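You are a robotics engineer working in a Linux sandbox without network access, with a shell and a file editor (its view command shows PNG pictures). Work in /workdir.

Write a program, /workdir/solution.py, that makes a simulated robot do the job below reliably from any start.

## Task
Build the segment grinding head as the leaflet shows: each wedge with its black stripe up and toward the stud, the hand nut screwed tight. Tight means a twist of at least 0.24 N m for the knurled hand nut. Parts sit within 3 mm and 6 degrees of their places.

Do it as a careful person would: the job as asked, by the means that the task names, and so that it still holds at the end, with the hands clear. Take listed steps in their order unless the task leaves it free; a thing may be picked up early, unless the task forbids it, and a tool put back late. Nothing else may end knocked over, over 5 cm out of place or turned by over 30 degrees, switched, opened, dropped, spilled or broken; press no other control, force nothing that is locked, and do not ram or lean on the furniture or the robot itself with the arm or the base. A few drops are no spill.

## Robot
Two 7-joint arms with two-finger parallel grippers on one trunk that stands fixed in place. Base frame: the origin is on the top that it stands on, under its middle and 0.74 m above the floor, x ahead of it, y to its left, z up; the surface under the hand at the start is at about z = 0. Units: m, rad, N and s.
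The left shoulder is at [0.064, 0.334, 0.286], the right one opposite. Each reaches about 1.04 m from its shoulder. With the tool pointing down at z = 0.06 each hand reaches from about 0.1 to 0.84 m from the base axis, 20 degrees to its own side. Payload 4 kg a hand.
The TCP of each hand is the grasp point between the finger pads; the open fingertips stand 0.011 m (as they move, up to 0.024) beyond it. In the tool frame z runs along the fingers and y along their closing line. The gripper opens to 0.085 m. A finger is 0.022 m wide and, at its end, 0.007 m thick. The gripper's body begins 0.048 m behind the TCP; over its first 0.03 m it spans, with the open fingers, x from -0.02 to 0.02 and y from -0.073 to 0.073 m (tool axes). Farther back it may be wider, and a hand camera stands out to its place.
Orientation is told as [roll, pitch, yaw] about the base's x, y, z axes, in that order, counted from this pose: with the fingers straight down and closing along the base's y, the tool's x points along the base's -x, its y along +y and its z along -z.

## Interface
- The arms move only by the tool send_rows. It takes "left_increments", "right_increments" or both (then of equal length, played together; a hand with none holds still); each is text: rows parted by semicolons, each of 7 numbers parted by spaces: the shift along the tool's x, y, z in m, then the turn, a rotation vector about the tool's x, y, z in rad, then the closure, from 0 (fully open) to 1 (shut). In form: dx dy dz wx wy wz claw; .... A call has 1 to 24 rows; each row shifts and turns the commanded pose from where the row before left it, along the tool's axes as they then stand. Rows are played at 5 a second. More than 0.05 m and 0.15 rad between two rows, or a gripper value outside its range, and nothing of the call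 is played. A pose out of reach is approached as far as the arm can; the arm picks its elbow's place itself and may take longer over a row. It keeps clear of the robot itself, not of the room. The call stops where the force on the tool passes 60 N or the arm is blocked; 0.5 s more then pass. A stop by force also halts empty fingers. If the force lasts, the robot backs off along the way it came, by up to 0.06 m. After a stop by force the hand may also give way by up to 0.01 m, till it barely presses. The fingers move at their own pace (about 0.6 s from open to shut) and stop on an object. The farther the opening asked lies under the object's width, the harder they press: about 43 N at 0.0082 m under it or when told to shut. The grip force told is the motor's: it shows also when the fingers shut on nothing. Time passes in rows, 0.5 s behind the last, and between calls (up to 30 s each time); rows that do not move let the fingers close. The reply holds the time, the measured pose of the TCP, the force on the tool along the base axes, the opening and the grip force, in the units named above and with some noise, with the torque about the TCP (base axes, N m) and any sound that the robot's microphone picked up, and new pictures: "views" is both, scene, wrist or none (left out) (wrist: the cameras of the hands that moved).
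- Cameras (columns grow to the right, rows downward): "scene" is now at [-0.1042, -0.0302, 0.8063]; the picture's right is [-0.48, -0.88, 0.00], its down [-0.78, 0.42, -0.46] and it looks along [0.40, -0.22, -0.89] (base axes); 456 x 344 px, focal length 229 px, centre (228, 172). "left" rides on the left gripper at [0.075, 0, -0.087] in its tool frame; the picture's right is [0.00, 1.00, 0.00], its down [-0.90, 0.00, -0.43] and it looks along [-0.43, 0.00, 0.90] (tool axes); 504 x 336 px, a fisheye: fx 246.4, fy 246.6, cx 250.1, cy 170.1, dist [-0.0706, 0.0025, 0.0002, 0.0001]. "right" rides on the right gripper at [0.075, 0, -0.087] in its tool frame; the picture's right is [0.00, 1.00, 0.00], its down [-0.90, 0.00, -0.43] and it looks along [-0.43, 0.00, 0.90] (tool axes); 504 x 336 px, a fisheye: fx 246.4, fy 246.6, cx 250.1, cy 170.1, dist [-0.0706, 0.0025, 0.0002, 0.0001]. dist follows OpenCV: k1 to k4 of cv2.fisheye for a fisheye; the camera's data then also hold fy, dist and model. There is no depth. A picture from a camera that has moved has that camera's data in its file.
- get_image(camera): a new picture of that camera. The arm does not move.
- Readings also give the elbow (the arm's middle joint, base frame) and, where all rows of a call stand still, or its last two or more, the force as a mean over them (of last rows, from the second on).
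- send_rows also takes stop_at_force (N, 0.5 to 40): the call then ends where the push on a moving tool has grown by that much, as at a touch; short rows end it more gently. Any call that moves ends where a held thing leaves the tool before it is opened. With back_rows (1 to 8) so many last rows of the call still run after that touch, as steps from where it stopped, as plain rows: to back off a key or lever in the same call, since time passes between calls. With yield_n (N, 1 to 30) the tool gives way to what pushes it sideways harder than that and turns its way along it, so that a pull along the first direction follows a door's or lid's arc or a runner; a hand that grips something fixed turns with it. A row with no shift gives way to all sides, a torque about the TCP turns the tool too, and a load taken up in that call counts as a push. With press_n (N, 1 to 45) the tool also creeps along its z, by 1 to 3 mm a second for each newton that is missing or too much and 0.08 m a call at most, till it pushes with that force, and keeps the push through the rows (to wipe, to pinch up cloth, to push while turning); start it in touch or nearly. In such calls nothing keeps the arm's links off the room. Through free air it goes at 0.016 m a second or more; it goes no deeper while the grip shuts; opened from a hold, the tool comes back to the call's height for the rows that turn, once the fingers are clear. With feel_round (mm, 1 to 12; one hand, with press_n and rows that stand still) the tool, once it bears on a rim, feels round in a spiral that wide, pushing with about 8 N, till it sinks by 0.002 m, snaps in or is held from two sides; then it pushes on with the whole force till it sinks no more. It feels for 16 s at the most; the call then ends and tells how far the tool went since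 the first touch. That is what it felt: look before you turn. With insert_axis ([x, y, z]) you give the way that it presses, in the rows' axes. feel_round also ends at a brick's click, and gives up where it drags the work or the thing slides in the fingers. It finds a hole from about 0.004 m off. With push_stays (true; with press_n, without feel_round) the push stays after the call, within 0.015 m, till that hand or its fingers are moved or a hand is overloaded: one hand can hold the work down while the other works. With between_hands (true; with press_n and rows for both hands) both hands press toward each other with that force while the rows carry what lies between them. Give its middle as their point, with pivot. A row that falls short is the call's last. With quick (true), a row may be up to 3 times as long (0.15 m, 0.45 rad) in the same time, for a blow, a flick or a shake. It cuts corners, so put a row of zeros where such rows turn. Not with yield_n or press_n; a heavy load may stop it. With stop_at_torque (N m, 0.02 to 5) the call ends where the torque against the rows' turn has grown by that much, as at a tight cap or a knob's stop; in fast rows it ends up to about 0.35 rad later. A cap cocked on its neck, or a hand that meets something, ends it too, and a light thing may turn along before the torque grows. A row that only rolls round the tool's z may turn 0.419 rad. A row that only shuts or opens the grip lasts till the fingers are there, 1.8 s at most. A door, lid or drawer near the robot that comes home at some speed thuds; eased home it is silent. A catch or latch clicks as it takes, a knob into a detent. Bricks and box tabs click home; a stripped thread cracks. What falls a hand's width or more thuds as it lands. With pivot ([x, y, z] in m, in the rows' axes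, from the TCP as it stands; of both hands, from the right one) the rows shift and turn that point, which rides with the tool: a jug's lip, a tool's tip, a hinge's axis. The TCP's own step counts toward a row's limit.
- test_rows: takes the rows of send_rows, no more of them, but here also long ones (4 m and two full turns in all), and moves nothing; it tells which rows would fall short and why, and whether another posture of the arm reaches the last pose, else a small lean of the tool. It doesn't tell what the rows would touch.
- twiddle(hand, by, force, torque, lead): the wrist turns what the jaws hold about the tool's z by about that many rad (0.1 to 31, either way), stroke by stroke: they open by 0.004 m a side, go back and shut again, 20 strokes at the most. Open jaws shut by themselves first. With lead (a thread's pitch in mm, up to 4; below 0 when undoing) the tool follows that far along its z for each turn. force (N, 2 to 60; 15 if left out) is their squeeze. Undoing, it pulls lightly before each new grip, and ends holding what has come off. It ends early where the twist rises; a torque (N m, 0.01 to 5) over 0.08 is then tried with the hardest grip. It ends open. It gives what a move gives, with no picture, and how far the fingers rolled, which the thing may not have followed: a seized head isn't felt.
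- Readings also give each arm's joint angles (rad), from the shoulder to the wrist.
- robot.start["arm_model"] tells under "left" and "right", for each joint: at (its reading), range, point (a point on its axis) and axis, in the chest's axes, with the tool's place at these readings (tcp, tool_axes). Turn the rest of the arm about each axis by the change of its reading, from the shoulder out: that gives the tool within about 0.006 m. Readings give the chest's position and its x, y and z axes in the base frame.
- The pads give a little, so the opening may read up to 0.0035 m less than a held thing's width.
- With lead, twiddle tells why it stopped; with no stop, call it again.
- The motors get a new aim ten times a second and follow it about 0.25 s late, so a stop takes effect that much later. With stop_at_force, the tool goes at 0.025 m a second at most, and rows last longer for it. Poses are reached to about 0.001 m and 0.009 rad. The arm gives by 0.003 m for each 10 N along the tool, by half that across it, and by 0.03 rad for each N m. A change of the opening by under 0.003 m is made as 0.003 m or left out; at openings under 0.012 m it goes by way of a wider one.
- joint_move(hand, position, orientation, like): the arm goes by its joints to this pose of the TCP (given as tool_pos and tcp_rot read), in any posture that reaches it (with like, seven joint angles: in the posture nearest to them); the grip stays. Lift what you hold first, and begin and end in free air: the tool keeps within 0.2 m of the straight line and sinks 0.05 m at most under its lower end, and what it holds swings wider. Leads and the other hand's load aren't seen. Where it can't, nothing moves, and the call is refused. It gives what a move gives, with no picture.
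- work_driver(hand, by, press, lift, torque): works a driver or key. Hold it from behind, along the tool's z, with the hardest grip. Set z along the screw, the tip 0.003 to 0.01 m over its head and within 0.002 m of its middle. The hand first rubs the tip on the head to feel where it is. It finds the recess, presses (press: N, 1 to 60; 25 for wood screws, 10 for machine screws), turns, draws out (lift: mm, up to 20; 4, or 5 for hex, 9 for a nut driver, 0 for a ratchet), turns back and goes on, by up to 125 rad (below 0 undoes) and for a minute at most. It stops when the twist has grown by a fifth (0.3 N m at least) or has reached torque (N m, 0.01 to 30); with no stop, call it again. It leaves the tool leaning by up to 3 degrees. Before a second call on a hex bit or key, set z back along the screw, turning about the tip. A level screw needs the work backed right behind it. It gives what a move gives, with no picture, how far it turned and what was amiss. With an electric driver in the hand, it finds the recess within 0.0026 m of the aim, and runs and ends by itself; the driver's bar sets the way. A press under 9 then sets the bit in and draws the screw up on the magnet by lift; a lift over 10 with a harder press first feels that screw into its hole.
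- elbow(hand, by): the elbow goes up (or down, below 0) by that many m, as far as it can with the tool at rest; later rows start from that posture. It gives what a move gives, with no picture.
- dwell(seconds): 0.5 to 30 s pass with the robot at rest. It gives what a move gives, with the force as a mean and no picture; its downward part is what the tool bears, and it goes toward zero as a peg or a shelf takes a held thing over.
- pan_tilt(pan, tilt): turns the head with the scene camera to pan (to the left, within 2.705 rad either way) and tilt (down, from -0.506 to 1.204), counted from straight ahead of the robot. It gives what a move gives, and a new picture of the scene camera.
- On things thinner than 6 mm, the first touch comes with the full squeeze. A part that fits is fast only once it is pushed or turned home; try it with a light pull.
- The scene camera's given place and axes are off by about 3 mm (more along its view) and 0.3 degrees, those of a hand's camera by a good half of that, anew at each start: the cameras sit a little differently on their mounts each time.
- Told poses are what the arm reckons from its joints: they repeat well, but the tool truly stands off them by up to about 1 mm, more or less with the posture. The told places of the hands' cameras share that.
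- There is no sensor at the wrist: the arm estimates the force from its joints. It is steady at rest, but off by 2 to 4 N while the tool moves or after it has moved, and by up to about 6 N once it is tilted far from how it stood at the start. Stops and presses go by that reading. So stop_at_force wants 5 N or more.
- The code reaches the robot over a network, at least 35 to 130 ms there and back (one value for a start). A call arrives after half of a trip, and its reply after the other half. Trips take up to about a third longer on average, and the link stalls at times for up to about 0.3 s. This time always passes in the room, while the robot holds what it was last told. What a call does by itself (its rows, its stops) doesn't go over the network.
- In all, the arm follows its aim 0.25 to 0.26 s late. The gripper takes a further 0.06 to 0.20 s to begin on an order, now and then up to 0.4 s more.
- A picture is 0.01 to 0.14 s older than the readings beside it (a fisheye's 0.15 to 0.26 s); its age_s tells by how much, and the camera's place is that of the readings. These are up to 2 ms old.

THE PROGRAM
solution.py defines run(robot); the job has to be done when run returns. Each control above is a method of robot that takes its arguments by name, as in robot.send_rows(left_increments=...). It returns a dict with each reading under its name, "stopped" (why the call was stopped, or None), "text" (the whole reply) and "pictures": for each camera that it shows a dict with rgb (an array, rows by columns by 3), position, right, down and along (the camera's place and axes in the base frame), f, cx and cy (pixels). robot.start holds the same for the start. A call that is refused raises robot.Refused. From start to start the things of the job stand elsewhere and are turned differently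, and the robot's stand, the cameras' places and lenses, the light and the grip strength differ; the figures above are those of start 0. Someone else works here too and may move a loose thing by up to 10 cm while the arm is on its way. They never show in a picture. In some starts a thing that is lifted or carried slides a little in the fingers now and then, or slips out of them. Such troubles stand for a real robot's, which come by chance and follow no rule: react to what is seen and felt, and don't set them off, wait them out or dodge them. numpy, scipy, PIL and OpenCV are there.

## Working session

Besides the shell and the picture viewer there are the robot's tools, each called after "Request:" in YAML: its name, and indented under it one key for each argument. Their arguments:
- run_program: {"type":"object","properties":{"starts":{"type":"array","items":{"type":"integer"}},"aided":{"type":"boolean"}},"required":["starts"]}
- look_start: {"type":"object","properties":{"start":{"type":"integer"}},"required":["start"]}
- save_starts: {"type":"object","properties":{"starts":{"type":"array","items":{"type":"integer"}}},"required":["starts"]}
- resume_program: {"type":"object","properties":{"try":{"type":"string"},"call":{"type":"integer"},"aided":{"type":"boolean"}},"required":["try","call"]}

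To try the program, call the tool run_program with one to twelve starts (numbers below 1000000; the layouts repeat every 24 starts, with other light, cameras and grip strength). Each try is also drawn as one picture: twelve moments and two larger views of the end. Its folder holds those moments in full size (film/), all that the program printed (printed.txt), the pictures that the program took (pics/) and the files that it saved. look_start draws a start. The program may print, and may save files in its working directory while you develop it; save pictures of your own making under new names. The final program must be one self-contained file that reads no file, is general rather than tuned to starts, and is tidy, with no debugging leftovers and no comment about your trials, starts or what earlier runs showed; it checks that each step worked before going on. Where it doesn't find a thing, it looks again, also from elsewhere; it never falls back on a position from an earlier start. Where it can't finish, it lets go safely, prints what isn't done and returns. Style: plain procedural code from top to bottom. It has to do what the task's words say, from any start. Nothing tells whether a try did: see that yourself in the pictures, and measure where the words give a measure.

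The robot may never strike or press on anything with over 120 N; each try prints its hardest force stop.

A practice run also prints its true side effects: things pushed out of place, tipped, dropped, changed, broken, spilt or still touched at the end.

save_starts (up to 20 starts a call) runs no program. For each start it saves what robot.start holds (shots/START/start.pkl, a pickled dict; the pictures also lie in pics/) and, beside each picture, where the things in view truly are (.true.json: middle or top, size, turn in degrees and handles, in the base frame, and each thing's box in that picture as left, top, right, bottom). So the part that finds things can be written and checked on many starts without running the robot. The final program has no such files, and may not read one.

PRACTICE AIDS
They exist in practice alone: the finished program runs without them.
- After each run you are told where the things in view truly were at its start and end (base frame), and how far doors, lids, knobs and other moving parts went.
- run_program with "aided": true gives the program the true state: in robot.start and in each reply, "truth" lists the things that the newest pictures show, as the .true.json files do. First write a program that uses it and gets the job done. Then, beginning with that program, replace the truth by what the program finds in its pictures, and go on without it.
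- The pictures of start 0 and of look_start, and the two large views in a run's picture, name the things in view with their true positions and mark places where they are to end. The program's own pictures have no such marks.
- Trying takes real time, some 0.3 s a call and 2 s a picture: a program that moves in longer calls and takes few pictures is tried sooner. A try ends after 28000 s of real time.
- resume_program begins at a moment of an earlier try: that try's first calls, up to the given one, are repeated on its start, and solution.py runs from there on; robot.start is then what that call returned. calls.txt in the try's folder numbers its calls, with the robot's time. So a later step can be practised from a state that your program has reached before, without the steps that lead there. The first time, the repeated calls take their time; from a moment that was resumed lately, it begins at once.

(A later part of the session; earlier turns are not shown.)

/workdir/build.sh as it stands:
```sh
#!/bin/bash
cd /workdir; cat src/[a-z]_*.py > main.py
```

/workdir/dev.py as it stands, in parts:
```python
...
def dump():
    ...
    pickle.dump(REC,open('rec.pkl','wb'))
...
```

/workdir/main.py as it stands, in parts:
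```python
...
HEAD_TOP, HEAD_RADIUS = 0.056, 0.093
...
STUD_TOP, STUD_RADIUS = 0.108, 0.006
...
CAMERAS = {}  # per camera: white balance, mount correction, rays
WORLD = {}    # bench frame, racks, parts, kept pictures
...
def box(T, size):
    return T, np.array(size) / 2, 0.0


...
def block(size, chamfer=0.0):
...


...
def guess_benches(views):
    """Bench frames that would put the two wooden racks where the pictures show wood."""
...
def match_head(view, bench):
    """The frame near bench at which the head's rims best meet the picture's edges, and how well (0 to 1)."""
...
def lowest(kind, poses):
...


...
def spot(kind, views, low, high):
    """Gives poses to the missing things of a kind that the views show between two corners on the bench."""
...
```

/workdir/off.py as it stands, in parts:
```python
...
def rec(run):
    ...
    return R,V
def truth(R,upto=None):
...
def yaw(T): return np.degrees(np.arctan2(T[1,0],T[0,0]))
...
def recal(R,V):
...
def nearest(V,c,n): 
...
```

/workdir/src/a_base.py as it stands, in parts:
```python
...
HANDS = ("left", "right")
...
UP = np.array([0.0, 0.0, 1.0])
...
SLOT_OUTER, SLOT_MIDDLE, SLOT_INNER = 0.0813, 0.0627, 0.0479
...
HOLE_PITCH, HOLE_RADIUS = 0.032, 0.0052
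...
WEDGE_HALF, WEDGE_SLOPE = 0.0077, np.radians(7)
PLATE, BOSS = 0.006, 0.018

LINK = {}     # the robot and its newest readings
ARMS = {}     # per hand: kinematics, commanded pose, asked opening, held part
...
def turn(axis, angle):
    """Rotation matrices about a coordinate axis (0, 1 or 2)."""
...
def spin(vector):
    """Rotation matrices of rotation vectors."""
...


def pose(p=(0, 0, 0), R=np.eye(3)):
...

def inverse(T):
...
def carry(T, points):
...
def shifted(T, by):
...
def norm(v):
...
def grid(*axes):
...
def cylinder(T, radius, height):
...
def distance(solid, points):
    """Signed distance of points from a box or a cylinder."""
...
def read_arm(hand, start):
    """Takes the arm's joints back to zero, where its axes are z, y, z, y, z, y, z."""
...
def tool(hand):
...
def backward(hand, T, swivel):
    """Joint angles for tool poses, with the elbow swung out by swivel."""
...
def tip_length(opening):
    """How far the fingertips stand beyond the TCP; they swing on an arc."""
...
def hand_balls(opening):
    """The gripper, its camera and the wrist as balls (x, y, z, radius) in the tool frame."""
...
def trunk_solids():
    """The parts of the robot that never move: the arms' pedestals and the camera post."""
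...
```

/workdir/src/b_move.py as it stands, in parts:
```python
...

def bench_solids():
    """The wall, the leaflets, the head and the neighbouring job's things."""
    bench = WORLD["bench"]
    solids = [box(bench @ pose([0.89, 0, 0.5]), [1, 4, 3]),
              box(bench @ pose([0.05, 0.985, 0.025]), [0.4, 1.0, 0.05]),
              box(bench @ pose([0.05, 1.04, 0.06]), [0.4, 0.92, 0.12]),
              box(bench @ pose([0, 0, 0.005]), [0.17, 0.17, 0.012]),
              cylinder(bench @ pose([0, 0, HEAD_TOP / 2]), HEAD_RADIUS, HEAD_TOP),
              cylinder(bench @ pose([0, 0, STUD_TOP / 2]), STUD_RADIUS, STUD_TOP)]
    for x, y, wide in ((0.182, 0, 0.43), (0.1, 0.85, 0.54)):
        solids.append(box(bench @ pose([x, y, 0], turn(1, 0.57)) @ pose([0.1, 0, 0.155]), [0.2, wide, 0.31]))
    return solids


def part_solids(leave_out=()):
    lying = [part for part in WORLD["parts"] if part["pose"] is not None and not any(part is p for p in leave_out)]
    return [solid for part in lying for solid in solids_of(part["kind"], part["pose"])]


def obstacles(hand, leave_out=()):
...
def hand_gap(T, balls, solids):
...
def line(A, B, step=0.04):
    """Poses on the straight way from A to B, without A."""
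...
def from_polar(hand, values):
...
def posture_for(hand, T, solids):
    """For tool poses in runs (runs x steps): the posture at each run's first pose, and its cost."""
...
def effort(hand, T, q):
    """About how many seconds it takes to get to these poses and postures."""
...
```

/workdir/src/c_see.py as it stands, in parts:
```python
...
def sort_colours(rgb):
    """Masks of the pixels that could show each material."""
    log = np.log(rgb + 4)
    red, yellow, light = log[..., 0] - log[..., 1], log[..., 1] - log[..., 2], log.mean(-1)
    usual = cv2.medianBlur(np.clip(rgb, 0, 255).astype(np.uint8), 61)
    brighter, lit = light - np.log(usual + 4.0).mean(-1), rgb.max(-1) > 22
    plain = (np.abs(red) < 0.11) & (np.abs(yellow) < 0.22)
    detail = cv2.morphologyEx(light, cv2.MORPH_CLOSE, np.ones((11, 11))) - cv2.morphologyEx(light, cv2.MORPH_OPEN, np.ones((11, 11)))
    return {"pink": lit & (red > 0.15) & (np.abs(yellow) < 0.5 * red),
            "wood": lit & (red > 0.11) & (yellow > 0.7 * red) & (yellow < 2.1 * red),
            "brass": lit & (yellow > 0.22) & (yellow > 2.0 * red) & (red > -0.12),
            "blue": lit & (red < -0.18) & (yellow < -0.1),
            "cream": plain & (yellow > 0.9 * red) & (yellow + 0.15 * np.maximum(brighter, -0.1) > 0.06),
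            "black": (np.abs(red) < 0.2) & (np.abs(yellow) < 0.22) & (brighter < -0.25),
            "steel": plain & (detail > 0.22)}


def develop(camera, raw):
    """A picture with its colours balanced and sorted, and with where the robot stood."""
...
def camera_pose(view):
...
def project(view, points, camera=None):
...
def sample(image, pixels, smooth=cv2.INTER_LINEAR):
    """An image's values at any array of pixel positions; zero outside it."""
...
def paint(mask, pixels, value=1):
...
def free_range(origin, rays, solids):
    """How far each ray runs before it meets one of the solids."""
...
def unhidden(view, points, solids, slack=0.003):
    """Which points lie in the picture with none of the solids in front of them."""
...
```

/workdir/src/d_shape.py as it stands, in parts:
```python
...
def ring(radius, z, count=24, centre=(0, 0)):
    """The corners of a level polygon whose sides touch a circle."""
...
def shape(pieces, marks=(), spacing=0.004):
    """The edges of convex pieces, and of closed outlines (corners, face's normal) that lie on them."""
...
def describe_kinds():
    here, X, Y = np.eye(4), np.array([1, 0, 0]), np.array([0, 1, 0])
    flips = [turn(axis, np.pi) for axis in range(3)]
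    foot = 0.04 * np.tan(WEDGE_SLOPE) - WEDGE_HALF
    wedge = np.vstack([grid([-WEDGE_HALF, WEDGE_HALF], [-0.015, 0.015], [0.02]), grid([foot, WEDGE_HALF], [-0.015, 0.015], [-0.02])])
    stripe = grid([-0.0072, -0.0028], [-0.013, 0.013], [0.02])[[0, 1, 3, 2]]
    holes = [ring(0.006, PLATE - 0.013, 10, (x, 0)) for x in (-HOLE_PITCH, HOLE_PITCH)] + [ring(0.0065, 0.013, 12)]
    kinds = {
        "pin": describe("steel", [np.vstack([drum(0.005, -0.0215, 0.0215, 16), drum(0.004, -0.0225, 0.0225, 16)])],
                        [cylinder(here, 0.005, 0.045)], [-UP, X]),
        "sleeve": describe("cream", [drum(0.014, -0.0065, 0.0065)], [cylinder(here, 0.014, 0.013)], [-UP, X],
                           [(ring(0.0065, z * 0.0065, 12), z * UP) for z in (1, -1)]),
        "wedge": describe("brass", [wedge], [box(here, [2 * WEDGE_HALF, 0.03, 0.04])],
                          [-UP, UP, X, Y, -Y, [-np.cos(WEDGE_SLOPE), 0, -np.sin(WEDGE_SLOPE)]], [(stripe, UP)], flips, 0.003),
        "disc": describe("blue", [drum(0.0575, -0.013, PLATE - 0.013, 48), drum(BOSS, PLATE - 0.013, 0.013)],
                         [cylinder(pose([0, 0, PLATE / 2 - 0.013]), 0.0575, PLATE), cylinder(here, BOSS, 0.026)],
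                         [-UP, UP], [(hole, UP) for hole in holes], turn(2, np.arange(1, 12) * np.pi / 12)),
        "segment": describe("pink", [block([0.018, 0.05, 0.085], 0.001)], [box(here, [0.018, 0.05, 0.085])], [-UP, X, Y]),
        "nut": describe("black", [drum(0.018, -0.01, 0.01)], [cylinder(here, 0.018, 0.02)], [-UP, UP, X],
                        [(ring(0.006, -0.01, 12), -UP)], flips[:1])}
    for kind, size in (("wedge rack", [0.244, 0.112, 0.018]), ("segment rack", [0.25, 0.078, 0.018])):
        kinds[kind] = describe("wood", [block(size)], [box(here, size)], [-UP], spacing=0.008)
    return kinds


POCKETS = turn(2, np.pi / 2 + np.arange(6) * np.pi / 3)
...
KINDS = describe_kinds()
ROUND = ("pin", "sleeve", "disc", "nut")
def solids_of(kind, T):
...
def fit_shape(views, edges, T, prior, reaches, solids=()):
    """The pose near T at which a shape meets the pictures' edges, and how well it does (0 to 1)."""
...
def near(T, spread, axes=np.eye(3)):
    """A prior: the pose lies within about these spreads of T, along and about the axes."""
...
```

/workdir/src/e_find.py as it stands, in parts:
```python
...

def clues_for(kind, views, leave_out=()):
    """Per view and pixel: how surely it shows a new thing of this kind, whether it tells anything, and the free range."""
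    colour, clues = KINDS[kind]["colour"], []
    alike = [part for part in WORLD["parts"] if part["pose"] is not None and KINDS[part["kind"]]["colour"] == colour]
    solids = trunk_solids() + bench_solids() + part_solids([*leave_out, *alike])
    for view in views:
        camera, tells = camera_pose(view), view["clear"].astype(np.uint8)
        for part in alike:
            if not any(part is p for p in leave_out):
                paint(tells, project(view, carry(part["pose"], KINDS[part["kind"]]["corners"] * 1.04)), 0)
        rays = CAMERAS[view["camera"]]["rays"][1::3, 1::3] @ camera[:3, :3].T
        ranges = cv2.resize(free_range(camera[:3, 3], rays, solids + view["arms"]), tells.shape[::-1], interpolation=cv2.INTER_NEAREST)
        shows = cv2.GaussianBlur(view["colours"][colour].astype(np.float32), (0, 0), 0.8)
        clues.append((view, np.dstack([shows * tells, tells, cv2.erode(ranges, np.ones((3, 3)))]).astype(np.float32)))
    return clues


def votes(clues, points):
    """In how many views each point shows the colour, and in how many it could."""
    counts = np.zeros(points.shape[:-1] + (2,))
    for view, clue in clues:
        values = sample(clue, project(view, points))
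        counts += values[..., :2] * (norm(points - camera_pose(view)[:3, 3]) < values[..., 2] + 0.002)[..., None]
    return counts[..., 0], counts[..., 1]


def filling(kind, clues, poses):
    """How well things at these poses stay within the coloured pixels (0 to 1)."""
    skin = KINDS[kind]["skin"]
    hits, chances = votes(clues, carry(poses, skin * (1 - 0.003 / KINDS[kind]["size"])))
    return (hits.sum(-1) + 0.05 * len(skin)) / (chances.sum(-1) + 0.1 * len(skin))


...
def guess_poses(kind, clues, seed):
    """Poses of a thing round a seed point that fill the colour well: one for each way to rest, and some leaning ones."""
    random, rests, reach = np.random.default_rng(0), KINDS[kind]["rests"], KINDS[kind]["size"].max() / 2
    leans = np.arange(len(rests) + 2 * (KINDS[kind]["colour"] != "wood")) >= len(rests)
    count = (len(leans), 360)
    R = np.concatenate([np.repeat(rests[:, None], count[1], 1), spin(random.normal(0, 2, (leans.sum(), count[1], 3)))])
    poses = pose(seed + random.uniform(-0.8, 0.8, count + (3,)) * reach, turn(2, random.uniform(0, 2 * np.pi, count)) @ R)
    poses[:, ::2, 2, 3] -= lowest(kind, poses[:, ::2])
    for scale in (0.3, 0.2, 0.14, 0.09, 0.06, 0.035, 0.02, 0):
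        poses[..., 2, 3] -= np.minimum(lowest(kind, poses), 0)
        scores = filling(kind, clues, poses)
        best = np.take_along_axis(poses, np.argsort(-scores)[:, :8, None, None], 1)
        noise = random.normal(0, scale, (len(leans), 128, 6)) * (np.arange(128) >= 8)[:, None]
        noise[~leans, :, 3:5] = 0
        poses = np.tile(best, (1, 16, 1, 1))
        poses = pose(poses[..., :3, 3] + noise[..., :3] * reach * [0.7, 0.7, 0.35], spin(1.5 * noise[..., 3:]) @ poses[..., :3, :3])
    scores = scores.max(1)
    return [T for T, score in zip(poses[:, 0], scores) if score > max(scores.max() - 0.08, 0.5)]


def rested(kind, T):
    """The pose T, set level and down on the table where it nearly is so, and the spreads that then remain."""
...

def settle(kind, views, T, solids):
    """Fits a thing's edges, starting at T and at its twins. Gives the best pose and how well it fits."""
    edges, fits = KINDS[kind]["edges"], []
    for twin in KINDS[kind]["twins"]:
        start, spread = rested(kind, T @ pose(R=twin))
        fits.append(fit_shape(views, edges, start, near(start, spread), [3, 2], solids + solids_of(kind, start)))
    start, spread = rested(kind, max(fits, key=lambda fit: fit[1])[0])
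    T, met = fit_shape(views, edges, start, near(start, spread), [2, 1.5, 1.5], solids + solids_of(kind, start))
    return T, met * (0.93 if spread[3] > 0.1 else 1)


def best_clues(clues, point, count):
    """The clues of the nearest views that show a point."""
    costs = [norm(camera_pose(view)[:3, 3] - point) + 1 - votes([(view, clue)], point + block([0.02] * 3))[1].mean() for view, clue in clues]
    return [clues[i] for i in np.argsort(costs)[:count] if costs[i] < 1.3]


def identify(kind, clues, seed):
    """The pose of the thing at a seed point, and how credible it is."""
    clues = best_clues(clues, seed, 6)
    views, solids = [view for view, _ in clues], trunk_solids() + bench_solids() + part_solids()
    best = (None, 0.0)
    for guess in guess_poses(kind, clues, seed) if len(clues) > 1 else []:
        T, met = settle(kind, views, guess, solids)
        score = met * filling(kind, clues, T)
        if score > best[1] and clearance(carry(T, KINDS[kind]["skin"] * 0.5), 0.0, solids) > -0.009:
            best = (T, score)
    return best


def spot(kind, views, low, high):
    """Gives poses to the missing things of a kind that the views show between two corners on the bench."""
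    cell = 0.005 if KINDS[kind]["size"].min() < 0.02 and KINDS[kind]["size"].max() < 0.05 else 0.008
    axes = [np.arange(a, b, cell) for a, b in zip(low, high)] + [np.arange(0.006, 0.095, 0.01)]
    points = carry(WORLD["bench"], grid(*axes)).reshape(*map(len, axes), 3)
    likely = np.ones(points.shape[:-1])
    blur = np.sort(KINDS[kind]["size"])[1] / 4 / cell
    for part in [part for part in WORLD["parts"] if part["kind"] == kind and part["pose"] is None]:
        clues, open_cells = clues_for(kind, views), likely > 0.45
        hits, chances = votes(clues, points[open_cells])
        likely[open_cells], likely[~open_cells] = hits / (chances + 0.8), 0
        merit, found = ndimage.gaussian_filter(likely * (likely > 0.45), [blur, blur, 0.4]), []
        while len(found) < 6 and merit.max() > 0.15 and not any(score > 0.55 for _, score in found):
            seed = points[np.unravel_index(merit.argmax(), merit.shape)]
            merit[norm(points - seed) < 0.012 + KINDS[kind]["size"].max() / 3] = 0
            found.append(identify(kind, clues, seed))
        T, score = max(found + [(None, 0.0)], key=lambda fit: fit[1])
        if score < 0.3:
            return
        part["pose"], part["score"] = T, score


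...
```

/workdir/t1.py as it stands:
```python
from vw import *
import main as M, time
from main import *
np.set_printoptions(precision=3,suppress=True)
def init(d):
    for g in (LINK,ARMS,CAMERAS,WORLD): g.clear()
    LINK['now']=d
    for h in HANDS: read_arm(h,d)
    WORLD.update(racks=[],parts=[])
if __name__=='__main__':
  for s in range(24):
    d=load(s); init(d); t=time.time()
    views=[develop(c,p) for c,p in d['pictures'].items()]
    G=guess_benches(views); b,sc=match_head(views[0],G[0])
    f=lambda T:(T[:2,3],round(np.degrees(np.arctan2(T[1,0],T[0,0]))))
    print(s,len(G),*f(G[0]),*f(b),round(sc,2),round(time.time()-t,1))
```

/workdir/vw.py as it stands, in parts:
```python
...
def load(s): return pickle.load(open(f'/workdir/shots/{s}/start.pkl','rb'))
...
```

View /workdir/view/a.png

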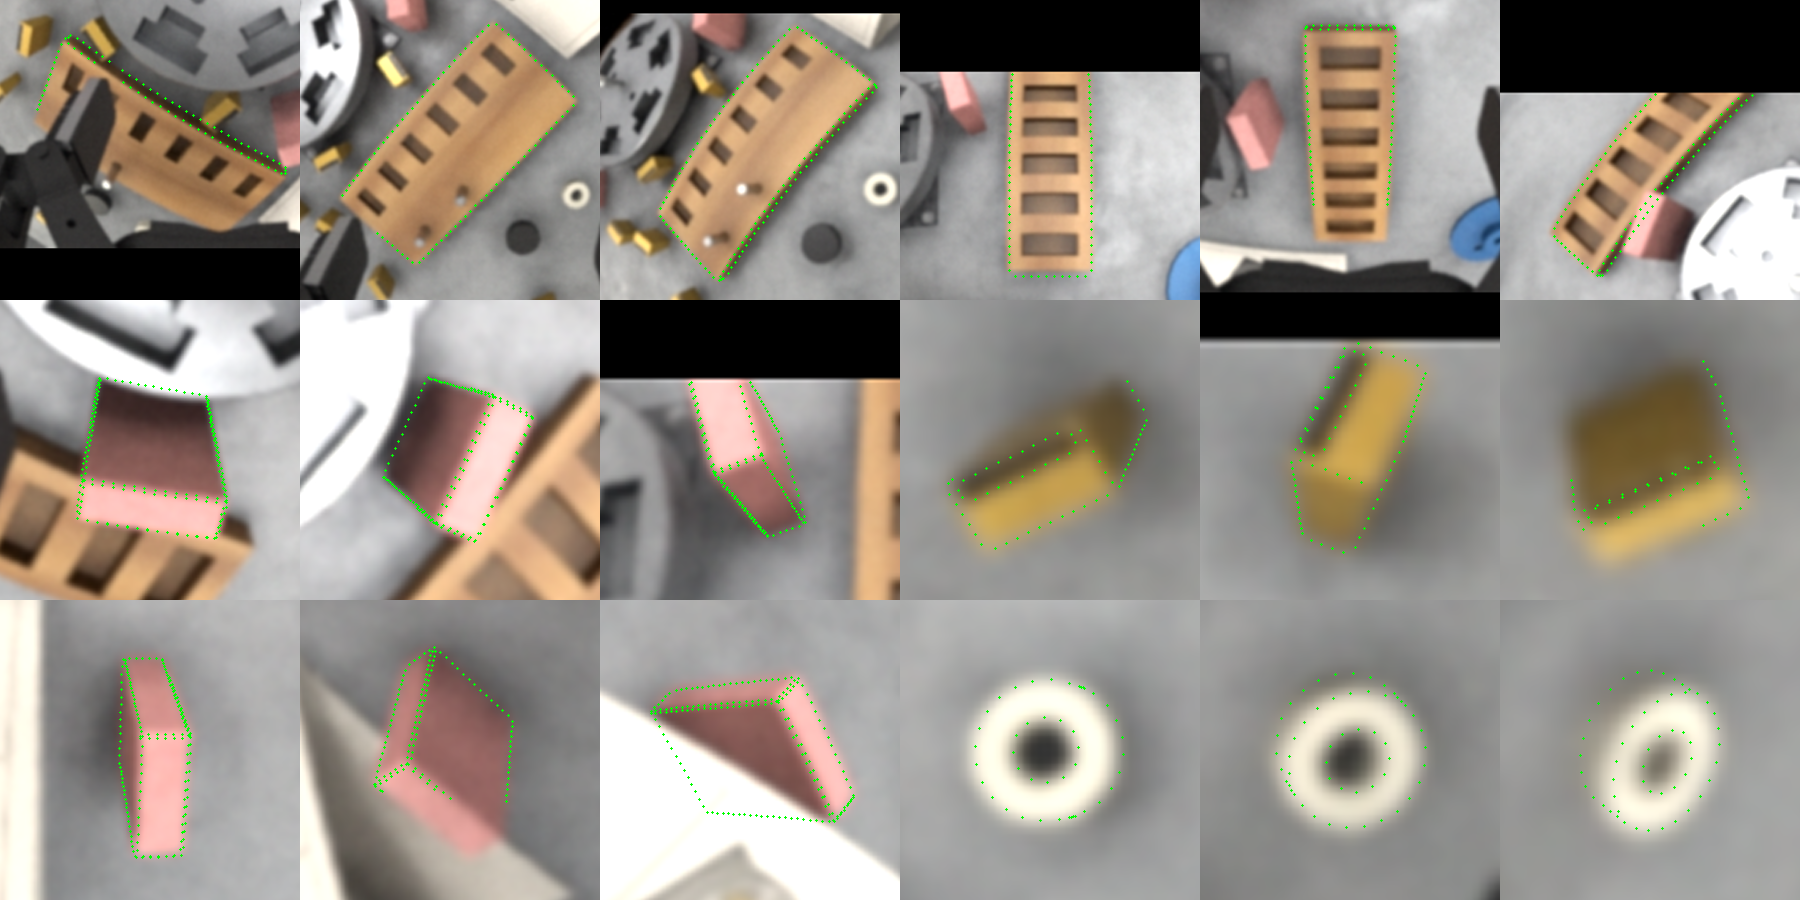

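```bash
cd /workdir; python - <<'EOF'
p='/workdir/src/c_see.py'; s=open(p).read()
s=s.replace('''    return {"pink": lit''','''    cream = plain & (yellow > 0.9 * red) & (yellow + 0.15 * np.maximum(brighter, -0.1) > 0.06)
    return {"pink": lit''')
s=s.replace('''"cream": plain & (yellow > 0.9 * red) & (yellow + 0.15 * np.maximum(brighter, -0.1) > 0.06),''','''"cream": ndimage.binary_fill_holes(ndimage.binary_opening(cream, np.ones((3, 3)))),''')
open(p,'w').write(s)
p='/workdir/src/d_shape.py'; s=open(p).read()
s=s.replace("[0.25, 0.078, 0.018]","[0.244, 0.083, 0.018]")
open(p,'w').write(s)
p='/workdir/src/b_move.py'; s=open(p).read()
i=s.index('def bench_solids'); j=s.index('def part_solids')
s=s[:i]+'''def backdrop_solids():
    """The wall, the leaflets and the neighbouring job's things."""
    bench = WORLD["bench"]
    solids = [box(bench @ pose([0.89, 0, 0.5]), [1, 4, 3]),
              box(bench @ pose([0.05, 0.985, 0.025]), [0.4, 1.0, 0.05]),
              box(bench @ pose([0.05, 1.04, 0.06]), [0.4, 0.92, 0.12])]
    for x, y, wide in ((0.182, 0, 0.43), (0.1, 0.85, 0.54)):
        solids.append(box(bench @ pose([x, y, 0], turn(1, 0.57)) @ pose([0.1, 0, 0.155]), [0.2, wide, 0.31]))
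    return solids


def head_solids():
    bench = WORLD["bench"]
    return [box(bench @ pose([0, 0, 0.005]), [0.17, 0.17, 0.012]),
            cylinder(bench @ pose([0, 0, HEAD_TOP / 2]), HEAD_RADIUS, HEAD_TOP),
            cylinder(bench @ pose([0, 0, STUD_TOP / 2]), STUD_RADIUS, STUD_TOP)]


def bench_solids():
    return backdrop_solids() + head_solids()


'''+s[j:]
open(p,'w').write(s)
p='/workdir/src/e_find.py'; s=open(p).read()
i=s.index('def clues_for'); j=s.index('def votes')
s=s[:i]+'''def range_image(view, solids):
    camera = camera_pose(view)
    rays = CAMERAS[view["camera"]]["rays"][1::3, 1::3] @ camera[:3, :3].T
    ranges = cv2.resize(free_range(camera[:3, 3], rays, solids), view["clear"].shape[::-1], interpolation=cv2.INTER_NEAREST)
    return cv2.erode(ranges, np.ones((3, 3)))


def clues_for(kind, views, leave_out=()):
    """Per view and pixel: how surely it shows a new thing of this kind, whether it tells anything, and the free range."""
    colour, clues = KINDS[kind]["colour"], []
    alike = [part for part in WORLD["parts"] if part["pose"] is not None and KINDS[part["kind"]]["colour"] == colour]
    solids = head_solids() + part_solids([*leave_out, *alike])
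    for view in views:
        ranges = range_image(view, solids + [box(pose([0, 0, -0.51]), [4, 4, 1])])
        if "backdrop" not in view:
            view["backdrop"] = range_image(view, backdrop_solids() + trunk_solids() + view["arms"])
        tells = (view["clear"] & (ranges < view["backdrop"])).astype(np.uint8)
        for part in alike:
            if not any(part is p for p in leave_out):
                paint(tells, project(view, carry(part["pose"], KINDS[part["kind"]]["corners"] * 1.04)), 0)
        shows = cv2.GaussianBlur(view["colours"][colour].astype(np.float32), (0, 0), 0.8)
        clues.append((view, np.dstack([shows * tells, tells, ranges]).astype(np.float32)))
    return clues


'''+s[j:]
s=s.replace("return (hits.sum(-1) + 0.05 * len(skin)) / (chances.sum(-1) + 0.1 * len(skin))","return ((hits + 0.25) / (chances + 0.4)).mean(-1)")
i=s.index('def settle'); j=s.index('def best_clues')
s=s[:i]+'''def stripe_contrast(views, T, solids):
    """How much darker than the rest of a wedge's top its stripe's place looks (-1 to 1); 0 if it isn't seen."""
    points = carry(T, grid([-0.0048, 0.0035], [-0.009, -0.003, 0.003, 0.009], [0.02]))
    contrasts = [0.0]
    for view in views:
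        sight = camera_pose(view)[:3, 3] - points[0]
        if sight @ T[:3, 2] > 0.3 * norm(sight):
            stripe, plain = np.log(sample(view["rgb"][..., 0], project(view, points)) + 4).reshape(2, 4)
            contrasts += list((plain - stripe)[unhidden(view, points, solids + view["arms"]).reshape(2, 4).all(0)])
    return np.clip(2 * np.mean(contrasts), -1, 1)


def fit_thing(kind, views, T, prior, reaches, solids):
    own = solids_of(kind, T) if kind == "disc" else []
    T, met = fit_shape(views, KINDS[kind]["edges"], T, prior, reaches, solids + own)
    return T, met * (0.8 + 0.2 * stripe_contrast(views, T, solids) if kind == "wedge" else 1)


def settle(kind, views, T, solids):
    """Fits a thing's edges, starting at T and at its twins. Gives the best pose and how well it fits."""
    starts = [rested(kind, T @ pose(R=twin)) for twin in KINDS[kind]["twins"]]
    fits = [fit_thing(kind, views, start, near(start, spread), [3, 2], solids) for start, spread in starts]
    start, spread = rested(kind, max(fits, key=lambda fit: fit[1])[0])
    T, met = fit_thing(kind, views, start, near(start, spread), [2, 1.5, 1.5], solids)
    return T, met * (0.93 if spread[3] > 0.1 else 1)


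'''+s[j:]
s=s.replace('''    for guess in guess_poses(kind, clues, seed) if len(clues) > 1 else []:
''','''    for guess in guess_poses(kind, clues, seed) if len(clues) > 1 else []:
''')
s=s.replace('''    scores = scores.max(1)
    return [T for T, score in zip(poses[:, 0], scores) if score > max(scores.max() - 0.08, 0.5)]''','''    scores, kept = scores.max(1), []
    for i in np.argsort(-scores - 0.02 * ~leans):
        skin = carry(poses[i, 0], KINDS[kind]["skin"])
        unlike = all(np.min([distance(solid, skin) for solid in solids_of(kind, T)], 0).max() > 0.003 for T in kept)
        if unlike and scores[i] > max(scores.max() - 0.08, 0.5):
            kept.append(poses[i, 0])
    return kept''')
s=s.replace("while len(found) < 6","while len(found) < 8")
open(p,'w').write(s)
EOF
./build.sh; sed -i 's/return (KINDS\[kind\]\[.edges.\],T,solids_of(kind,T))/return (KINDS[kind]["edges"],T,solids_of(kind,T) if kind=="disc" else [])/' off.py
(python t3.py 009_start0 010_start12 010_start1 010_start2 010_start3 > /tmp/a.txt &  python t3.py 009_start6 010_start5 010_start9 010_start14 010_start17 010_start18 > /tmp/b.txt; wait); cat /tmp/a.txt /tmp/b.txt
```

```text
== 009_start0
  wedge rack 0.76 [  29. -197.    9.] 0s
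  segment rack 0.51 [ 10. 202.   9.] 1s
  disc 0.59(0.7 0 0) 1s
  segment 0.63(1.1 -0 0) 0.61(1.7 0 0) 0.60(1.0 1 0) 0.69(1.3 0 0) 0.67(0.8 1 0) 0.65(1.1 -0 0) 2s
  wedge 0.56(0.9 0 0) 0.55(0.7 -0 0) 0.55(1.1 0 0) 0.54(1.3 -0 0) 0.50(2.3 2 0) 0.48(1.6 -1 0) 24s
  sleeve 0.58(1.5 0 0) 1s
  nut 0.54 [   6. -313.   10.] 3s
== 010_start12
  wedge rack 0.76 [  20. -191.    9.] 1s
  segment rack 0.40 [  9. 202.   9.] 1s
  disc 0.54(1.1 -0 0) 8s
  segment 0.55(0.6 -1 0) 0.64(0.7 -0 0) 0.61(0.6 0 0) 0.58(0.6 -0 0) 0.59(0.7 -0 0) 0.64(1.1 0 0) 3s
  wedge 0.55(0.2 0 0) 0.64(1.0 -0 0) 0.54(0.8 0 0) 0.54(0.7 -1 0) 0.60(0.4 -1 0) 0.36(3.5 -175 100*) 13s
  sleeve 0.66(0.7 0 0) 1s
  nut 0.54(0.7 0 0) 3s
== 010_start1
  wedge rack 0.76 [  10. -191.    9.] 1s
  segment rack 0.43 [ 11. 201.   9.] 0s
  disc 0.57(0.9 -0 0) 1s
  segment 0.64(1.1 -0 0) 0.60(1.0 0 0) 0.62(0.7 0 0) 0.61(0.6 -1 0) 0.55(1.1 1 0) 0.54(1.1 1 0) 3s
  wedge 0.56(0.5 -0 0) 0.57(0.1 -0 0) 0.54(1.3 0 0) 0.53(0.7 -0 0) 0.51(1.2 1 0) 0.39(3.6 0 10) 16s
  sleeve 0.43(4.5 0 -22*) 3s
  nut 0.50 [-143. -296.   10.] 3s
== 010_start2
  wedge rack 0.71 [  11. -191.    9.] 0s
  segment rack 0.41 [  8. 202.   9.] 1s
  disc 0.56(1.9 0 0) 4s
  segment 0.58(0.9 1 0) 0.58(1.4 0 0) 0.56(0.5 0 0) 0.55(0.9 0 0) 0.63(2.2 1 0) 0.65(1.0 0 0) 7s
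  wedge 0.56(1.6 1 0) 0.60(1.4 1 0) 0.56(1.5 -0 0) 0.52(0.6 -1 0) 0.51(1.8 3 0) 0.48(2.1 -0 0) 13s
  sleeve 0.55(1.8 0 0) 1s
  nut 0.56 [130. -33.  10.] 1s
== 010_start3
  wedge rack 0.67 [ -10. -170.    9.] 0s
  segment rack 0.39 [  9. 201.   9.] 0s
  disc 0.63(1.8 0 0) 1s
  segment 0.62(2.1 0 0) 0.58(1.4 0 0) 0.62(2.3 0 0) 0.60(2.3 1 0) 0.57(2.0 0 0) 0.54(2.8 0 0) 3s
  wedge 0.56(1.8 -0 0) 0.60(1.7 -1 0) 0.53(2.3 2 0) 0.51(1.2 -0 0) 0.50(1.0 0 0) 0.49(2.2 -0 0) 14s
  sleeve 0.67(1.7 0 0) 2s
  nut 0.52 [-214.  -44.   10.] 2s
== 009_start6
  wedge rack 0.83 [  36. -194.    9.] 1s
  segment rack 0.43 [  9. 202.   9.] 1s
  disc 0.52(1.6 -0 0) 9s
  segment 0.60(0.6 1 0) 0.60(2.0 1 0) 0.61(1.0 1 0) 0.57(1.8 2 0) 0.62(1.8 -1 0) 0.61(1.4 -1 0) 2s
  wedge 0.55(0.7 -0 0) 0.54(0.6 -0 0) 0.53(0.5 -1 0) 0.52(1.1 2 0) 0.49(1.1 -2 0) 0.49(0.6 3 0) 22s
  sleeve 0.61(1.1 0 0) 1s
  nut 0.51 [ -25. -300.   10.] 2s
== 010_start5
  wedge rack 0.69 [  41. -195.    9.] 0s
  segment rack 0.55 [ 10. 201.   9.] 1s
  disc 0.58(0.5 -0 0) 1s
  segment 0.67(0.7 -0 0) 0.68(0.6 -0 0) 0.62(0.9 1 0) 0.64(1.4 -0 0) 0.65(0.7 0 0) 0.51(2.0 1 0) 3s
  wedge 0.57(0.7 1 0) 0.53(1.0 -1 0) 0.52(1.1 1 0) 0.48(1.4 -0 0) 0.45(1.9 3 1) 0.44(1.5 -0 1) 20s
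  sleeve 0.65(1.4 0 0) 1s
  nut 0.53 [-228.  -99.   10.] 3s
== 010_start9
  wedge rack 0.76 [ -19. -187.    9.] 1s
  segment rack 0.38 [ 11. 200.   9.] 0s
  disc 0.63(0.4 0 0) 1s
  segment 0.64(1.0 75 -0*) 0.65(0.6 59 -0*) 0.63(0.6 -0 0) 0.59(0.8 -0 0) 0.69(0.7 -1 0) 0.57(0.8 0 0) 2s
  wedge 0.60(0.6 -1 0) 0.59(0.6 -1 0) 0.57(0.5 -1 0) 0.55(0.6 -0 0) 0.54(0.8 -1 0) 0.50(0.6 -0 0) 14s
  sleeve 0.66(0.7 0 0) 1s
  nut 0.54 [ -52. -399.   10.] 2s
== 010_start14
  wedge rack 0.74 [  34. -208.    9.] 0s
  segment rack 0.43 [ 11. 201.   9.] 0s
  disc 0.56(0.6 0 0) 1s
  segment 0.59(0.6 1 0) 0.58(0.6 -1 0) 0.65(1.2 0 0) 0.60(0.7 -0 0) 0.58(1.3 0 0) 0.50(0.6 -3 0) 3s
  wedge 0.57(1.2 1 -0*) 0.58(1.2 0 0) 0.53(1.3 -1 0) 0.61(1.3 -1 0) 0.50(2.0 -2 0) 0.48(0.7 -1 0) 13s
  sleeve 0.56(1.8 0 0) 1s
  nut 0.52 [-156. -369.   10.] 2s
== 010_start17
  wedge rack 0.75 [  11. -197.    9.] 0s
  segment rack 0.40 [ 37. 208.   9.] 1s
  disc 0.63(3.1 -0 0) 2s
  segment 0.65(0.7 80 -0*) 0.60(0.8 -0 0) 0.68(0.8 -0 0) 0.64(1.4 -0 0) 0.63(0.6 -1 0) 0.58(0.8 -0 0) 2s
  wedge 0.61(0.2 -1 0) 0.55(0.6 1 0) 0.54(0.9 96 -0*) 0.54(1.8 -1 1) 0.52(0.8 -1 0) 0.45(0.8 1 0) 20s
  sleeve 0.53(1.0 0 0) 2s
  nut 0.53 [-140.   28.   10.] 3s
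== 010_start18
  wedge rack 0.71 [ -67. -189.    9.] 0s
  segment rack 0.40 [ 10. 201.   9.] 0s
  disc 0.57(2.1 -0 0) 1s
  segment 0.62(1.3 0 0) 0.64(1.3 -0 0) 0.55(1.5 -0 0) 0.64(1.6 0 0) 0.65(1.2 -0 0) 0.56(0.6 -2 0) 2s
  wedge 0.59(1.0 -1 0) 0.54(0.4 -0 0) 0.57(1.6 0 0) 0.50(1.0 1 -0*) 0.48(0.6 1 0) 0.47(0.6 -2 0) 16s
  sleeve 0.58(0.7 0 4*) 1s
  nut 0.48 [-219.    4.   10.] 2s/workdir/main.py:89: RuntimeWarning: invalid value encountered in divide
  return side / norm(side) * np.arctan2(norm(side), axis[2])
/workdir/main.py:89: RuntimeWarning: invalid value encountered in divide
  return side / norm(side) * np.arctan2(norm(side), axis[2])
```

```bash
cd /workdir; sed -i 's|    return side / norm(side) \*|    return side / (norm(side) + 1e-30) *|' src/a_base.py; ./build.sh; cat > t5.py <<'EOF'
from off import *
from dims import fitdims
S=[]
for run in ('009_start0','009_start6','010_start1','010_start5','010_start14','010_start18'):
    R,V=rec(run); recal(R,V); P=pickle.load(open(f'view/parts_{run}.pkl','rb')); WORLD['parts']=P; T=P[0]['pose']
    if T[:3,0]@WORLD['bench'][:3,0]<0: T=T@pose(R=turn(2,np.pi))
    print(carry(inverse(T),[t['centre'] for t in truth(R) if t['name']=='drive pin'])[:,:2].ravel()*1000)
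    best=[]
    for L in (.226,.23,.234,.238,.242):
        for W in (.078,.081,.084):
            T=P[1]['pose']; best.append((round(fit_shape(nearest(V[3:],T[:3,3],6),shape([block([L,W,.018])],spacing=.008),T,near(T,[.004,.004,1e-4,1e-3,1e-3,.1]),[3,2,1.5],part_solids(P[1:2]))[1],2),L,W))
    print(sorted(best)[-2:])
for s in range(24):
    d=load(s); init(d); views=[develop(c,p) for c,p in d['pictures'].items()]; b,_=match_head(views[0],guess_benches(views)[0]); print(s,(b[:2,3]*100).round(),round(min(norm(b[:2,3]-ARMS[h]['shoulder'][:2]) for h in HANDS),2),end='; ')
print(ARMS['left']['limits'].tolist())
EOF
python t5.py
```

```text
[-79.147 -36.356 -19.072 -36.413]
[(np.float64(0.56), 0.238, 0.081), (np.float64(0.56), 0.242, 0.081)]
[-79.021 -37.167 -19.81  -36.831]
[(np.float64(0.61), 0.234, 0.081), (np.float64(0.61), 0.242, 0.081)]
[-80.129 -36.36  -20.129 -36.428]
[(np.float64(0.59), 0.238, 0.081), (np.float64(0.63), 0.242, 0.081)]
[-79.177 -36.736 -19.78  -36.81 ]
[(np.float64(0.59), 0.238, 0.081), (np.float64(0.66), 0.242, 0.081)]
[-81.062 -35.829 -21.381 -36.148]
[(np.float64(0.54), 0.238, 0.081), (np.float64(0.56), 0.242, 0.081)]
[-80.562 -36.079 -19.736 -36.402]
[(np.float64(0.49), 0.242, 0.078), (np.float64(0.54), 0.242, 0.081)]
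0 [ 29. -37.] 0.23; 1 [ 34. -42.] 0.29; 2 [25. 17.] 0.25; 3 [ 34. -43.] 0.3; 4 [ 34. -42.] 0.29; 5 [29.  9.] 0.33; 6 [24.  7.] 0.32; 7 [ 28. -46.] 0.26; 8 [ 34. -42.] 0.3; 9 [ 34. -43.] 0.3; 10 [ 24. -48.] 0.23; 11 [ 34. -38.] 0.29; 12 [ 34. -43.] 0.3; 13 [ 29. -48.] 0.27; 14 [ 35. -48.] 0.32; 15 [30. 12.] 0.32; 16 [ 34. -48.] 0.32; 17 [25. 18.] 0.24; 18 [ 34. -42.] 0.29; 19 [ 34. -42.] 0.3; 20 [ 30. -47.] 0.27; 21 [25. 17.] 0.25; 22 [ 34. -43.] 0.3; 23 [ 34. -42.] 0.3; [[-3.05433, 3.05433], [-2.19911, 2.19911], [-3.05433, 3.05433], [0.03491, 2.53073], [-3.05433, 3.05433], [-2.04204, 2.04204], [-3.05433, 3.05433]]
```

```bash
cd /workdir; sed -i 's/\[0.244, 0.083, 0.018\]/[0.242, 0.081, 0.018]/' src/d_shape.py; cat > src/f_plan.py <<'EOF'


# ---------------------------------------------------------------- planning a grasp

def pinches_of(kind):
    """The ways to pinch a part: closing line, width, points that the pads may cover (midway between them), cost."""
    X, Y = np.eye(3)[:2]
    if kind in ROUND:
        wide, low, high = {"pin": (0.01, -0.022, 0.022), "sleeve": (0.028, -0.0065, 0.0065),
                           "disc": (2 * BOSS, PLATE - 0.013, 0.013), "nut": (0.036, -0.01, 0.01)}[kind]
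        pinches = [(axis, wide, grid([0], [0], np.linspace(low, high, 45)), 0) for axis in turn(2, np.arange(12) * np.pi / 12)[:, 0]]
        if kind in ("sleeve", "nut"):
            pinches.append((UP, high - low, np.vstack([ring(wide * share, 0) for share in (0.3, 0.4, 0.49)]), 1))
        return pinches
    x, y, z = (np.linspace(-half, half, int(half / 0.0008)) for half in KINDS[kind]["size"] / 2)
    if kind == "segment":
        return [(X, 0.018, grid([0], y, z), 0.1), (Y, 0.05, grid(x, [0], z), 0)]
    side = grid(x, [0], z)
    side = side[side[:, 0] > (0.02 - side[:, 2]) * np.tan(WEDGE_SLOPE) - WEDGE_HALF]
    slant = turn(1, -WEDGE_SLOPE / 2)
    return [(Y, 0.03, side, 0), (UP, 0.04, grid(x[x > -0.003], y, [0]), 1),
            (slant[:, 0], 0.0135, grid([0.0012], y, z) @ slant.T, 3)]


def grasps_of(kind):
    """Tool poses in the part's frame, with the width between the pads and a cost that tells how weak the hold is."""
    grasps = []
    for axis, wide, patch, cost in pinches_of(kind):
        first = np.cross(axis, UP) if abs(axis[2]) < 0.9 else np.array([1.0, 0, 0])
        for along in spin(axis * np.arange(24)[:, None] * np.pi / 12) @ (first / norm(first)):
            across, depth = np.cross(axis, along), patch @ along
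            for bite in (0.0035, 0.0065, 0.009, 0.011, 0.0145, 0.018, 0.025):
                reached = patch[depth < depth.min() + bite]
                middle = reached.mean(0) @ across
                covered = reached[np.abs(reached @ across - middle) < 0.011]
                weak = cost + 0.005 / bite + 0.002 / (norm(covered.std(0)) + 1e-4) + 10 * abs(middle)
                if weak < cost + 2.2 and bite < np.ptp(depth) + 0.012:
                    p = (patch[0] @ axis) * axis + middle * across + (depth.min() + bite - tip_length(wide)) * along
                    grasps += [(pose(p, np.stack([s * across, s * axis, along], 1)), wide, weak) for s in (1, -1)]
    return [np.array(column) for column in zip(*grasps)]


def jaw_balls(wide):
    """The hand round a part of this width: a little open, and shut."""
    ajar = hand_balls(wide + SLACK) + [0, 0, tip_length(wide) - tip_length(wide + SLACK), 0]
    return ajar, hand_balls(wide)


def nearby(solids, point, reach):
    return [solid for solid in solids if distance(solid, point) < reach]


def appraise(hand, tools, widths, way, solids, own=()):
    """The cost of coming to each tool pose from a way off (inf if it can't be done), and the posture to start in."""
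    costs, postures = np.full(len(tools), np.inf), np.zeros((len(tools), 7))
    steps = shifted(tools[:, None], way[..., None, :] * np.array([1, 0.5, 0, 0.12, 0.27, 0.75])[:, None])
    gaps = np.zeros(len(tools))
    for wide in np.unique(widths):
        some, (ajar, shut) = widths == wide, jaw_balls(wide)
        gaps[some] = np.minimum(hand_gap(tools[some], shut, solids), hand_gap(tools[some], ajar, [*solids, *own]))
        some &= gaps > 0.0014
        bulky = ajar + [0, 0, 0, 0.002] * (ajar[:, 3:] > 0.005)
        gaps[some] = np.minimum(gaps[some], hand_gap(steps[some], bulky, [*solids, *own]).min(-1))
    free = gaps > 0.0014
    if free.any():
        postures[free], strain = posture_for(hand, steps[free, :3], solids)
        tilt = np.arccos(np.clip(-tools[free, 2, 2], -1, 1))
        costs[free] = strain + 1.5 * tilt + 100 * np.clip(0.004 - gaps[free], 0, 1)
    return costs, postures


def approach_way(tools):
    """The way back from a grasp: upward, but square to the closing line."""
    way = UP - tools[..., :3, 1] * tools[..., 2:3, 1]
    return 0.07 * way / norm(way)[..., None]


def pick_options(hand, part, leave_out=()):
    """The grasps by which a hand can take a part: (grasp, width, cost, posture), the best first."""
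    grasps, widths, costs = GRASPS[part["kind"]]
    tools = part["pose"] @ grasps
    some = np.flatnonzero((tools[:, 2, 2] < -0.3) & (np.abs(tools[:, 2, 1]) < 0.5))
    solids = nearby(obstacles(hand, [part, *leave_out]), part["pose"][:3, 3], 0.6)
    strain, postures = appraise(hand, tools[some], widths[some], approach_way(tools[some]), solids, solids_of(part["kind"], part["pose"]))
    total = costs[some] + strain + 4 * np.abs(tools[some, 2, 1]) + 0.05 * effort(hand, tools[some], postures)
    order = np.argsort(total)[:np.isfinite(total).sum()]
    return grasps[some[order]], widths[some[order]], total[order], postures[order]


def lift_for(kind, seats):
    """The way up from a seat till the part is above everything on the bench."""
    return np.maximum(0.125 - lowest(kind, seats), 0.03)[..., None] * UP


def best_pairing(hand, part, grasps, widths, costs, seats, seat_costs):
    """Of all pairs of a grasp and a seat the cheapest that can be done: cost, grasp's index, seat, posture above it."""
    upright = -(seats[None, :, 2, :3] * grasps[:, None, :3, 2]).sum(-1)
    bounds = costs[:, None] + seat_costs + 1.5 * np.arccos(np.clip(upright, -1, 1))
    bounds[(upright < 0.3) | (np.abs((seats[None, :, 2, :3] * grasps[:, None, :3, 1]).sum(-1)) > 0.3)] = np.inf
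    order = np.argsort(bounds, None)[:np.isfinite(bounds).sum()]
    solids, best = obstacles(hand, [part]), (np.inf, None, None, None)
    for first in range(0, min(len(order), 9000), 300):
        i, j = np.unravel_index(order[first:first + 300], bounds.shape)
        if bounds[i[0], j[0]] > best[0] - 0.3:
            break
        tools = seats[j] @ grasps[i]
        strain, postures = appraise(hand, tools, widths[i], lift_for(part["kind"], seats[j]), solids)
        total = costs[i] + seat_costs[j] + strain + 0.05 * effort(hand, tools, postures)
        k = total.argmin()
        if total[k] < best[0]:
            best = (total[k], i[k], seats[j[k]], postures[k])
    return best


SLACK = 0.009
GRASPS = {kind: grasps_of(kind) for kind in ("pin", "sleeve", "wedge", "disc", "segment", "nut")}
EOF
cat > src/g_job.py <<'EOF'


# ---------------------------------------------------------------- the job

COUNTS = {"wedge rack": 1, "segment rack": 1, "disc": 1, "segment": 6, "wedge": 6, "sleeve": 1, "nut": 1, "pin": 2}
RACK_HOLES = np.array([[-0.08, -0.0364, 0.0195], [-0.02, -0.0364, 0.0195]])


def places_of(kind):
    """Where the parts of a kind belong, in the bench frame."""
    if kind == "pin":
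        return pose([[0, y, PIN_TOP - 0.0225] for y in (-HOLE_PITCH, HOLE_PITCH)])
    if kind == "wedge":
        return pose(R=POCKETS) @ pose([0.0628 - WEDGE_HALF, 0, WEDGE_TOP - 0.02])
    if kind == "segment":
        return pose(R=POCKETS) @ pose([(SLOT_OUTER + SLOT_MIDDLE) / 2, 0, POCKET_FLOOR + 0.0425])
    height = {"sleeve": HEAD_TOP + 0.0065, "disc": WEDGE_TOP + 0.013, "nut": WEDGE_TOP + 0.036}[kind]
    return pose([[0, 0, height]], POCKETS[0])


def symmetries_of(kind):
    """The turns that leave a part as it was."""
    steps = {"wedge": 1, "segment": 2, "disc": 2}.get(kind, 24)
    flips = turn(0, np.array([0, np.pi] if kind in ("pin", "sleeve", "segment") else [0]))
    return pose(R=(turn(2, np.arange(steps) * 2 * np.pi / steps)[:, None] @ flips).reshape(-1, 3, 3))


def free_seats(kind):
    places = WORLD["bench"] @ places_of(kind)
    taken = [part["place"] for part in WORLD["parts"] if part["kind"] == kind]
    return np.concatenate([T @ symmetries_of(kind) for k, T in enumerate(places) if k not in taken])


def take_stock(views):
    WORLD["parts"] = [{"kind": kind, "pose": None, "place": None} for kind, count in COUNTS.items() for _ in range(count)]
    for kind in list(COUNTS)[:-1]:
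        spot(kind, views, [-0.34, 0.1 if kind == "segment rack" else -0.48], [0.3, -0.1 if kind == "wedge rack" else 0.48])
    rack = WORLD["parts"][0]["pose"]
    rack = rack @ pose(R=turn(2, np.pi * (rack[:3, 0] @ WORLD["bench"][:3, 0] < 0)))
    for part, hole in zip(WORLD["parts"][-2:], RACK_HOLES):
        part["pose"] = rack @ pose(hole)


def wake(robot):
    for store in (LINK, ARMS, CAMERAS, WORLD):
        store.clear()
    LINK.update(robot=robot, now=robot.start, busy=None)
    WORLD.update(parts=[], views=[], floor=0.1)
    for hand in HANDS:
        read_arm(hand, robot.start)
    return [develop(camera, robot.start["pictures"][camera]) for camera in ("scene", *HANDS)]
EOF
sed -i 's/^PLATE, BOSS = 0.006, 0.018/PLATE, BOSS = 0.006, 0.018\nPOCKET_FLOOR, WEDGE_TOP, PIN_TOP = 0.029, 0.069, 0.085/' src/a_base.py; ./build.sh
cat >> off.py <<'EOF'
def world(run):
    R,V=rec(run); recal(R,V); f=f'/workdir/view/stock_{run}.pkl'
    import os
    if os.path.exists(f): WORLD['parts']=pickle.load(open(f,'rb'))
    else: take_stock(V[3:]); pickle.dump(WORLD['parts'],open(f,'wb'))
    for h in HANDS: ARMS[h]['aim']=tool(h)
    return R,V
def parked(h):
    "pretend that the hand is parked"
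    side=np.sign(ARMS[h]['shoulder'][1]); T=from_polar(h,np.array([side*(1.7 if abs(yaw(WORLD['bench']))<20 or h=='left' else 2.8),.33,.36,0,0,0])); q=backward(h,T,0.)
    LINK['now']=dict(LINK['now']); LINK['now'][h+'_joint angles']=q.tolist()
EOF
cat > t6.py <<'EOF'
from off import *
print({k:len(v[0]) for k,v in GRASPS.items()})
for run in sys.argv[1:]:
    R,V=world(run); print('==',run)
    for h in HANDS: parked(h)
    for kind in ('pin','sleeve','wedge','disc','segment','nut'):
        out=[]; t=time.time()
        for p in [p for p in WORLD['parts'] if p['kind']==kind]:
            o=[]
            for h in WORLD['hands']:
                g,w,c,q=pick_options(h,p); seats=free_seats(kind)
                if len(g):
                    b=best_pairing(h,p,g,w,c,seats,np.zeros(len(seats))); o.append('%s%d:%.1f/%.1f'%(h[0],len(g),c[0],b[0]))
                else: o.append(h[0]+'0')
            out.append(','.join(o))
        print(' ',kind,*out,'%.1fs'%(time.time()-t))
EOF
(python t6.py 009_start0 010_start12 010_start1 010_start2 010_start3 > /tmp/a.txt 2>&1 &  python t6.py 009_start6 010_start9 010_start14 010_start17 010_start18 > /tmp/b.txt 2>&1; wait); cat /tmp/a.txt /tmp/b.txt
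```

```text
{'pin': 3360, 'sleeve': 3168, 'wedge': 934, 'disc': 3168, 'segment': 616, 'nut': 3504}
== 009_start0
  pin r841:0.8/1.5 r836:0.6/1.4 2.9s
  sleeve r120:1.4/2.2 1.2s
Traceback (most recent call last):
  File "/workdir/t6.py", line 13, in <module>
    b=best_pairing(h,p,g,w,c,seats,np.zeros(len(seats))); o.append('%s%d:%.1f/%.1f'%(h[0],len(g),c[0],b[0]))
  File "/workdir/main.py", line 1262, in best_pairing
    strain, postures = appraise(hand, tools, widths[i], lift_for(part["kind"], seats[j]), solids)
                       ~~~~~~~~^^^^^^^^^^^^^^^^^^^^^^^^^^^^^^^^^^^^^^^^^^^^^^^^^^^^^^^^^^^^^^^^^^
  File "/workdir/main.py", line 1218, in appraise
    gaps[some] = np.minimum(gaps[some], hand_gap(steps[some], bulky, [*solids, *own]).min(-1))
                                        ~~~~~~~~^^^^^^^^^^^^^^^^^^^^^^^^^^^^^^^^^^^^^
  File "/workdir/main.py", line 332, in hand_gap
    return clearance(carry(T, balls[:, :3]), balls[:, 3], solids)
  File "/workdir/main.py", line 142, in clearance
    extent = np.abs(T[:3, :3]) @ (half + [radius, radius, 0]) + 0.05 + radii.max()
                                                                       ~~~~~~~~~^^
ValueError: zero-size array to reduction operation maximum which has no identity
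{'pin': 3360, 'sleeve': 3168, 'wedge': 934, 'disc': 3168, 'segment': 616, 'nut': 3504}
== 009_start6
Traceback (most recent call last):
  File "/workdir/t6.py", line 13, in <module>
    b=best_pairing(h,p,g,w,c,seats,np.zeros(len(seats))); o.append('%s%d:%.1f/%.1f'%(h[0],len(g),c[0],b[0]))
  File "/workdir/main.py", line 1262, in best_pairing
    strain, postures = appraise(hand, tools, widths[i], lift_for(part["kind"], seats[j]), solids)
                       ~~~~~~~~^^^^^^^^^^^^^^^^^^^^^^^^^^^^^^^^^^^^^^^^^^^^^^^^^^^^^^^^^^^^^^^^^^
  File "/workdir/main.py", line 1218, in appraise
    gaps[some] = np.minimum(gaps[some], hand_gap(steps[some], bulky, [*solids, *own]).min(-1))
                                        ~~~~~~~~^^^^^^^^^^^^^^^^^^^^^^^^^^^^^^^^^^^^^
  File "/workdir/main.py", line 332, in hand_gap
    return clearance(carry(T, balls[:, :3]), balls[:, 3], solids)
  File "/workdir/main.py", line 142, in clearance
    extent = np.abs(T[:3, :3]) @ (half + [radius, radius, 0]) + 0.05 + radii.max()
                                                                       ~~~~~~~~~^^
ValueError: zero-size array to reduction operation maximum which has no identity
```

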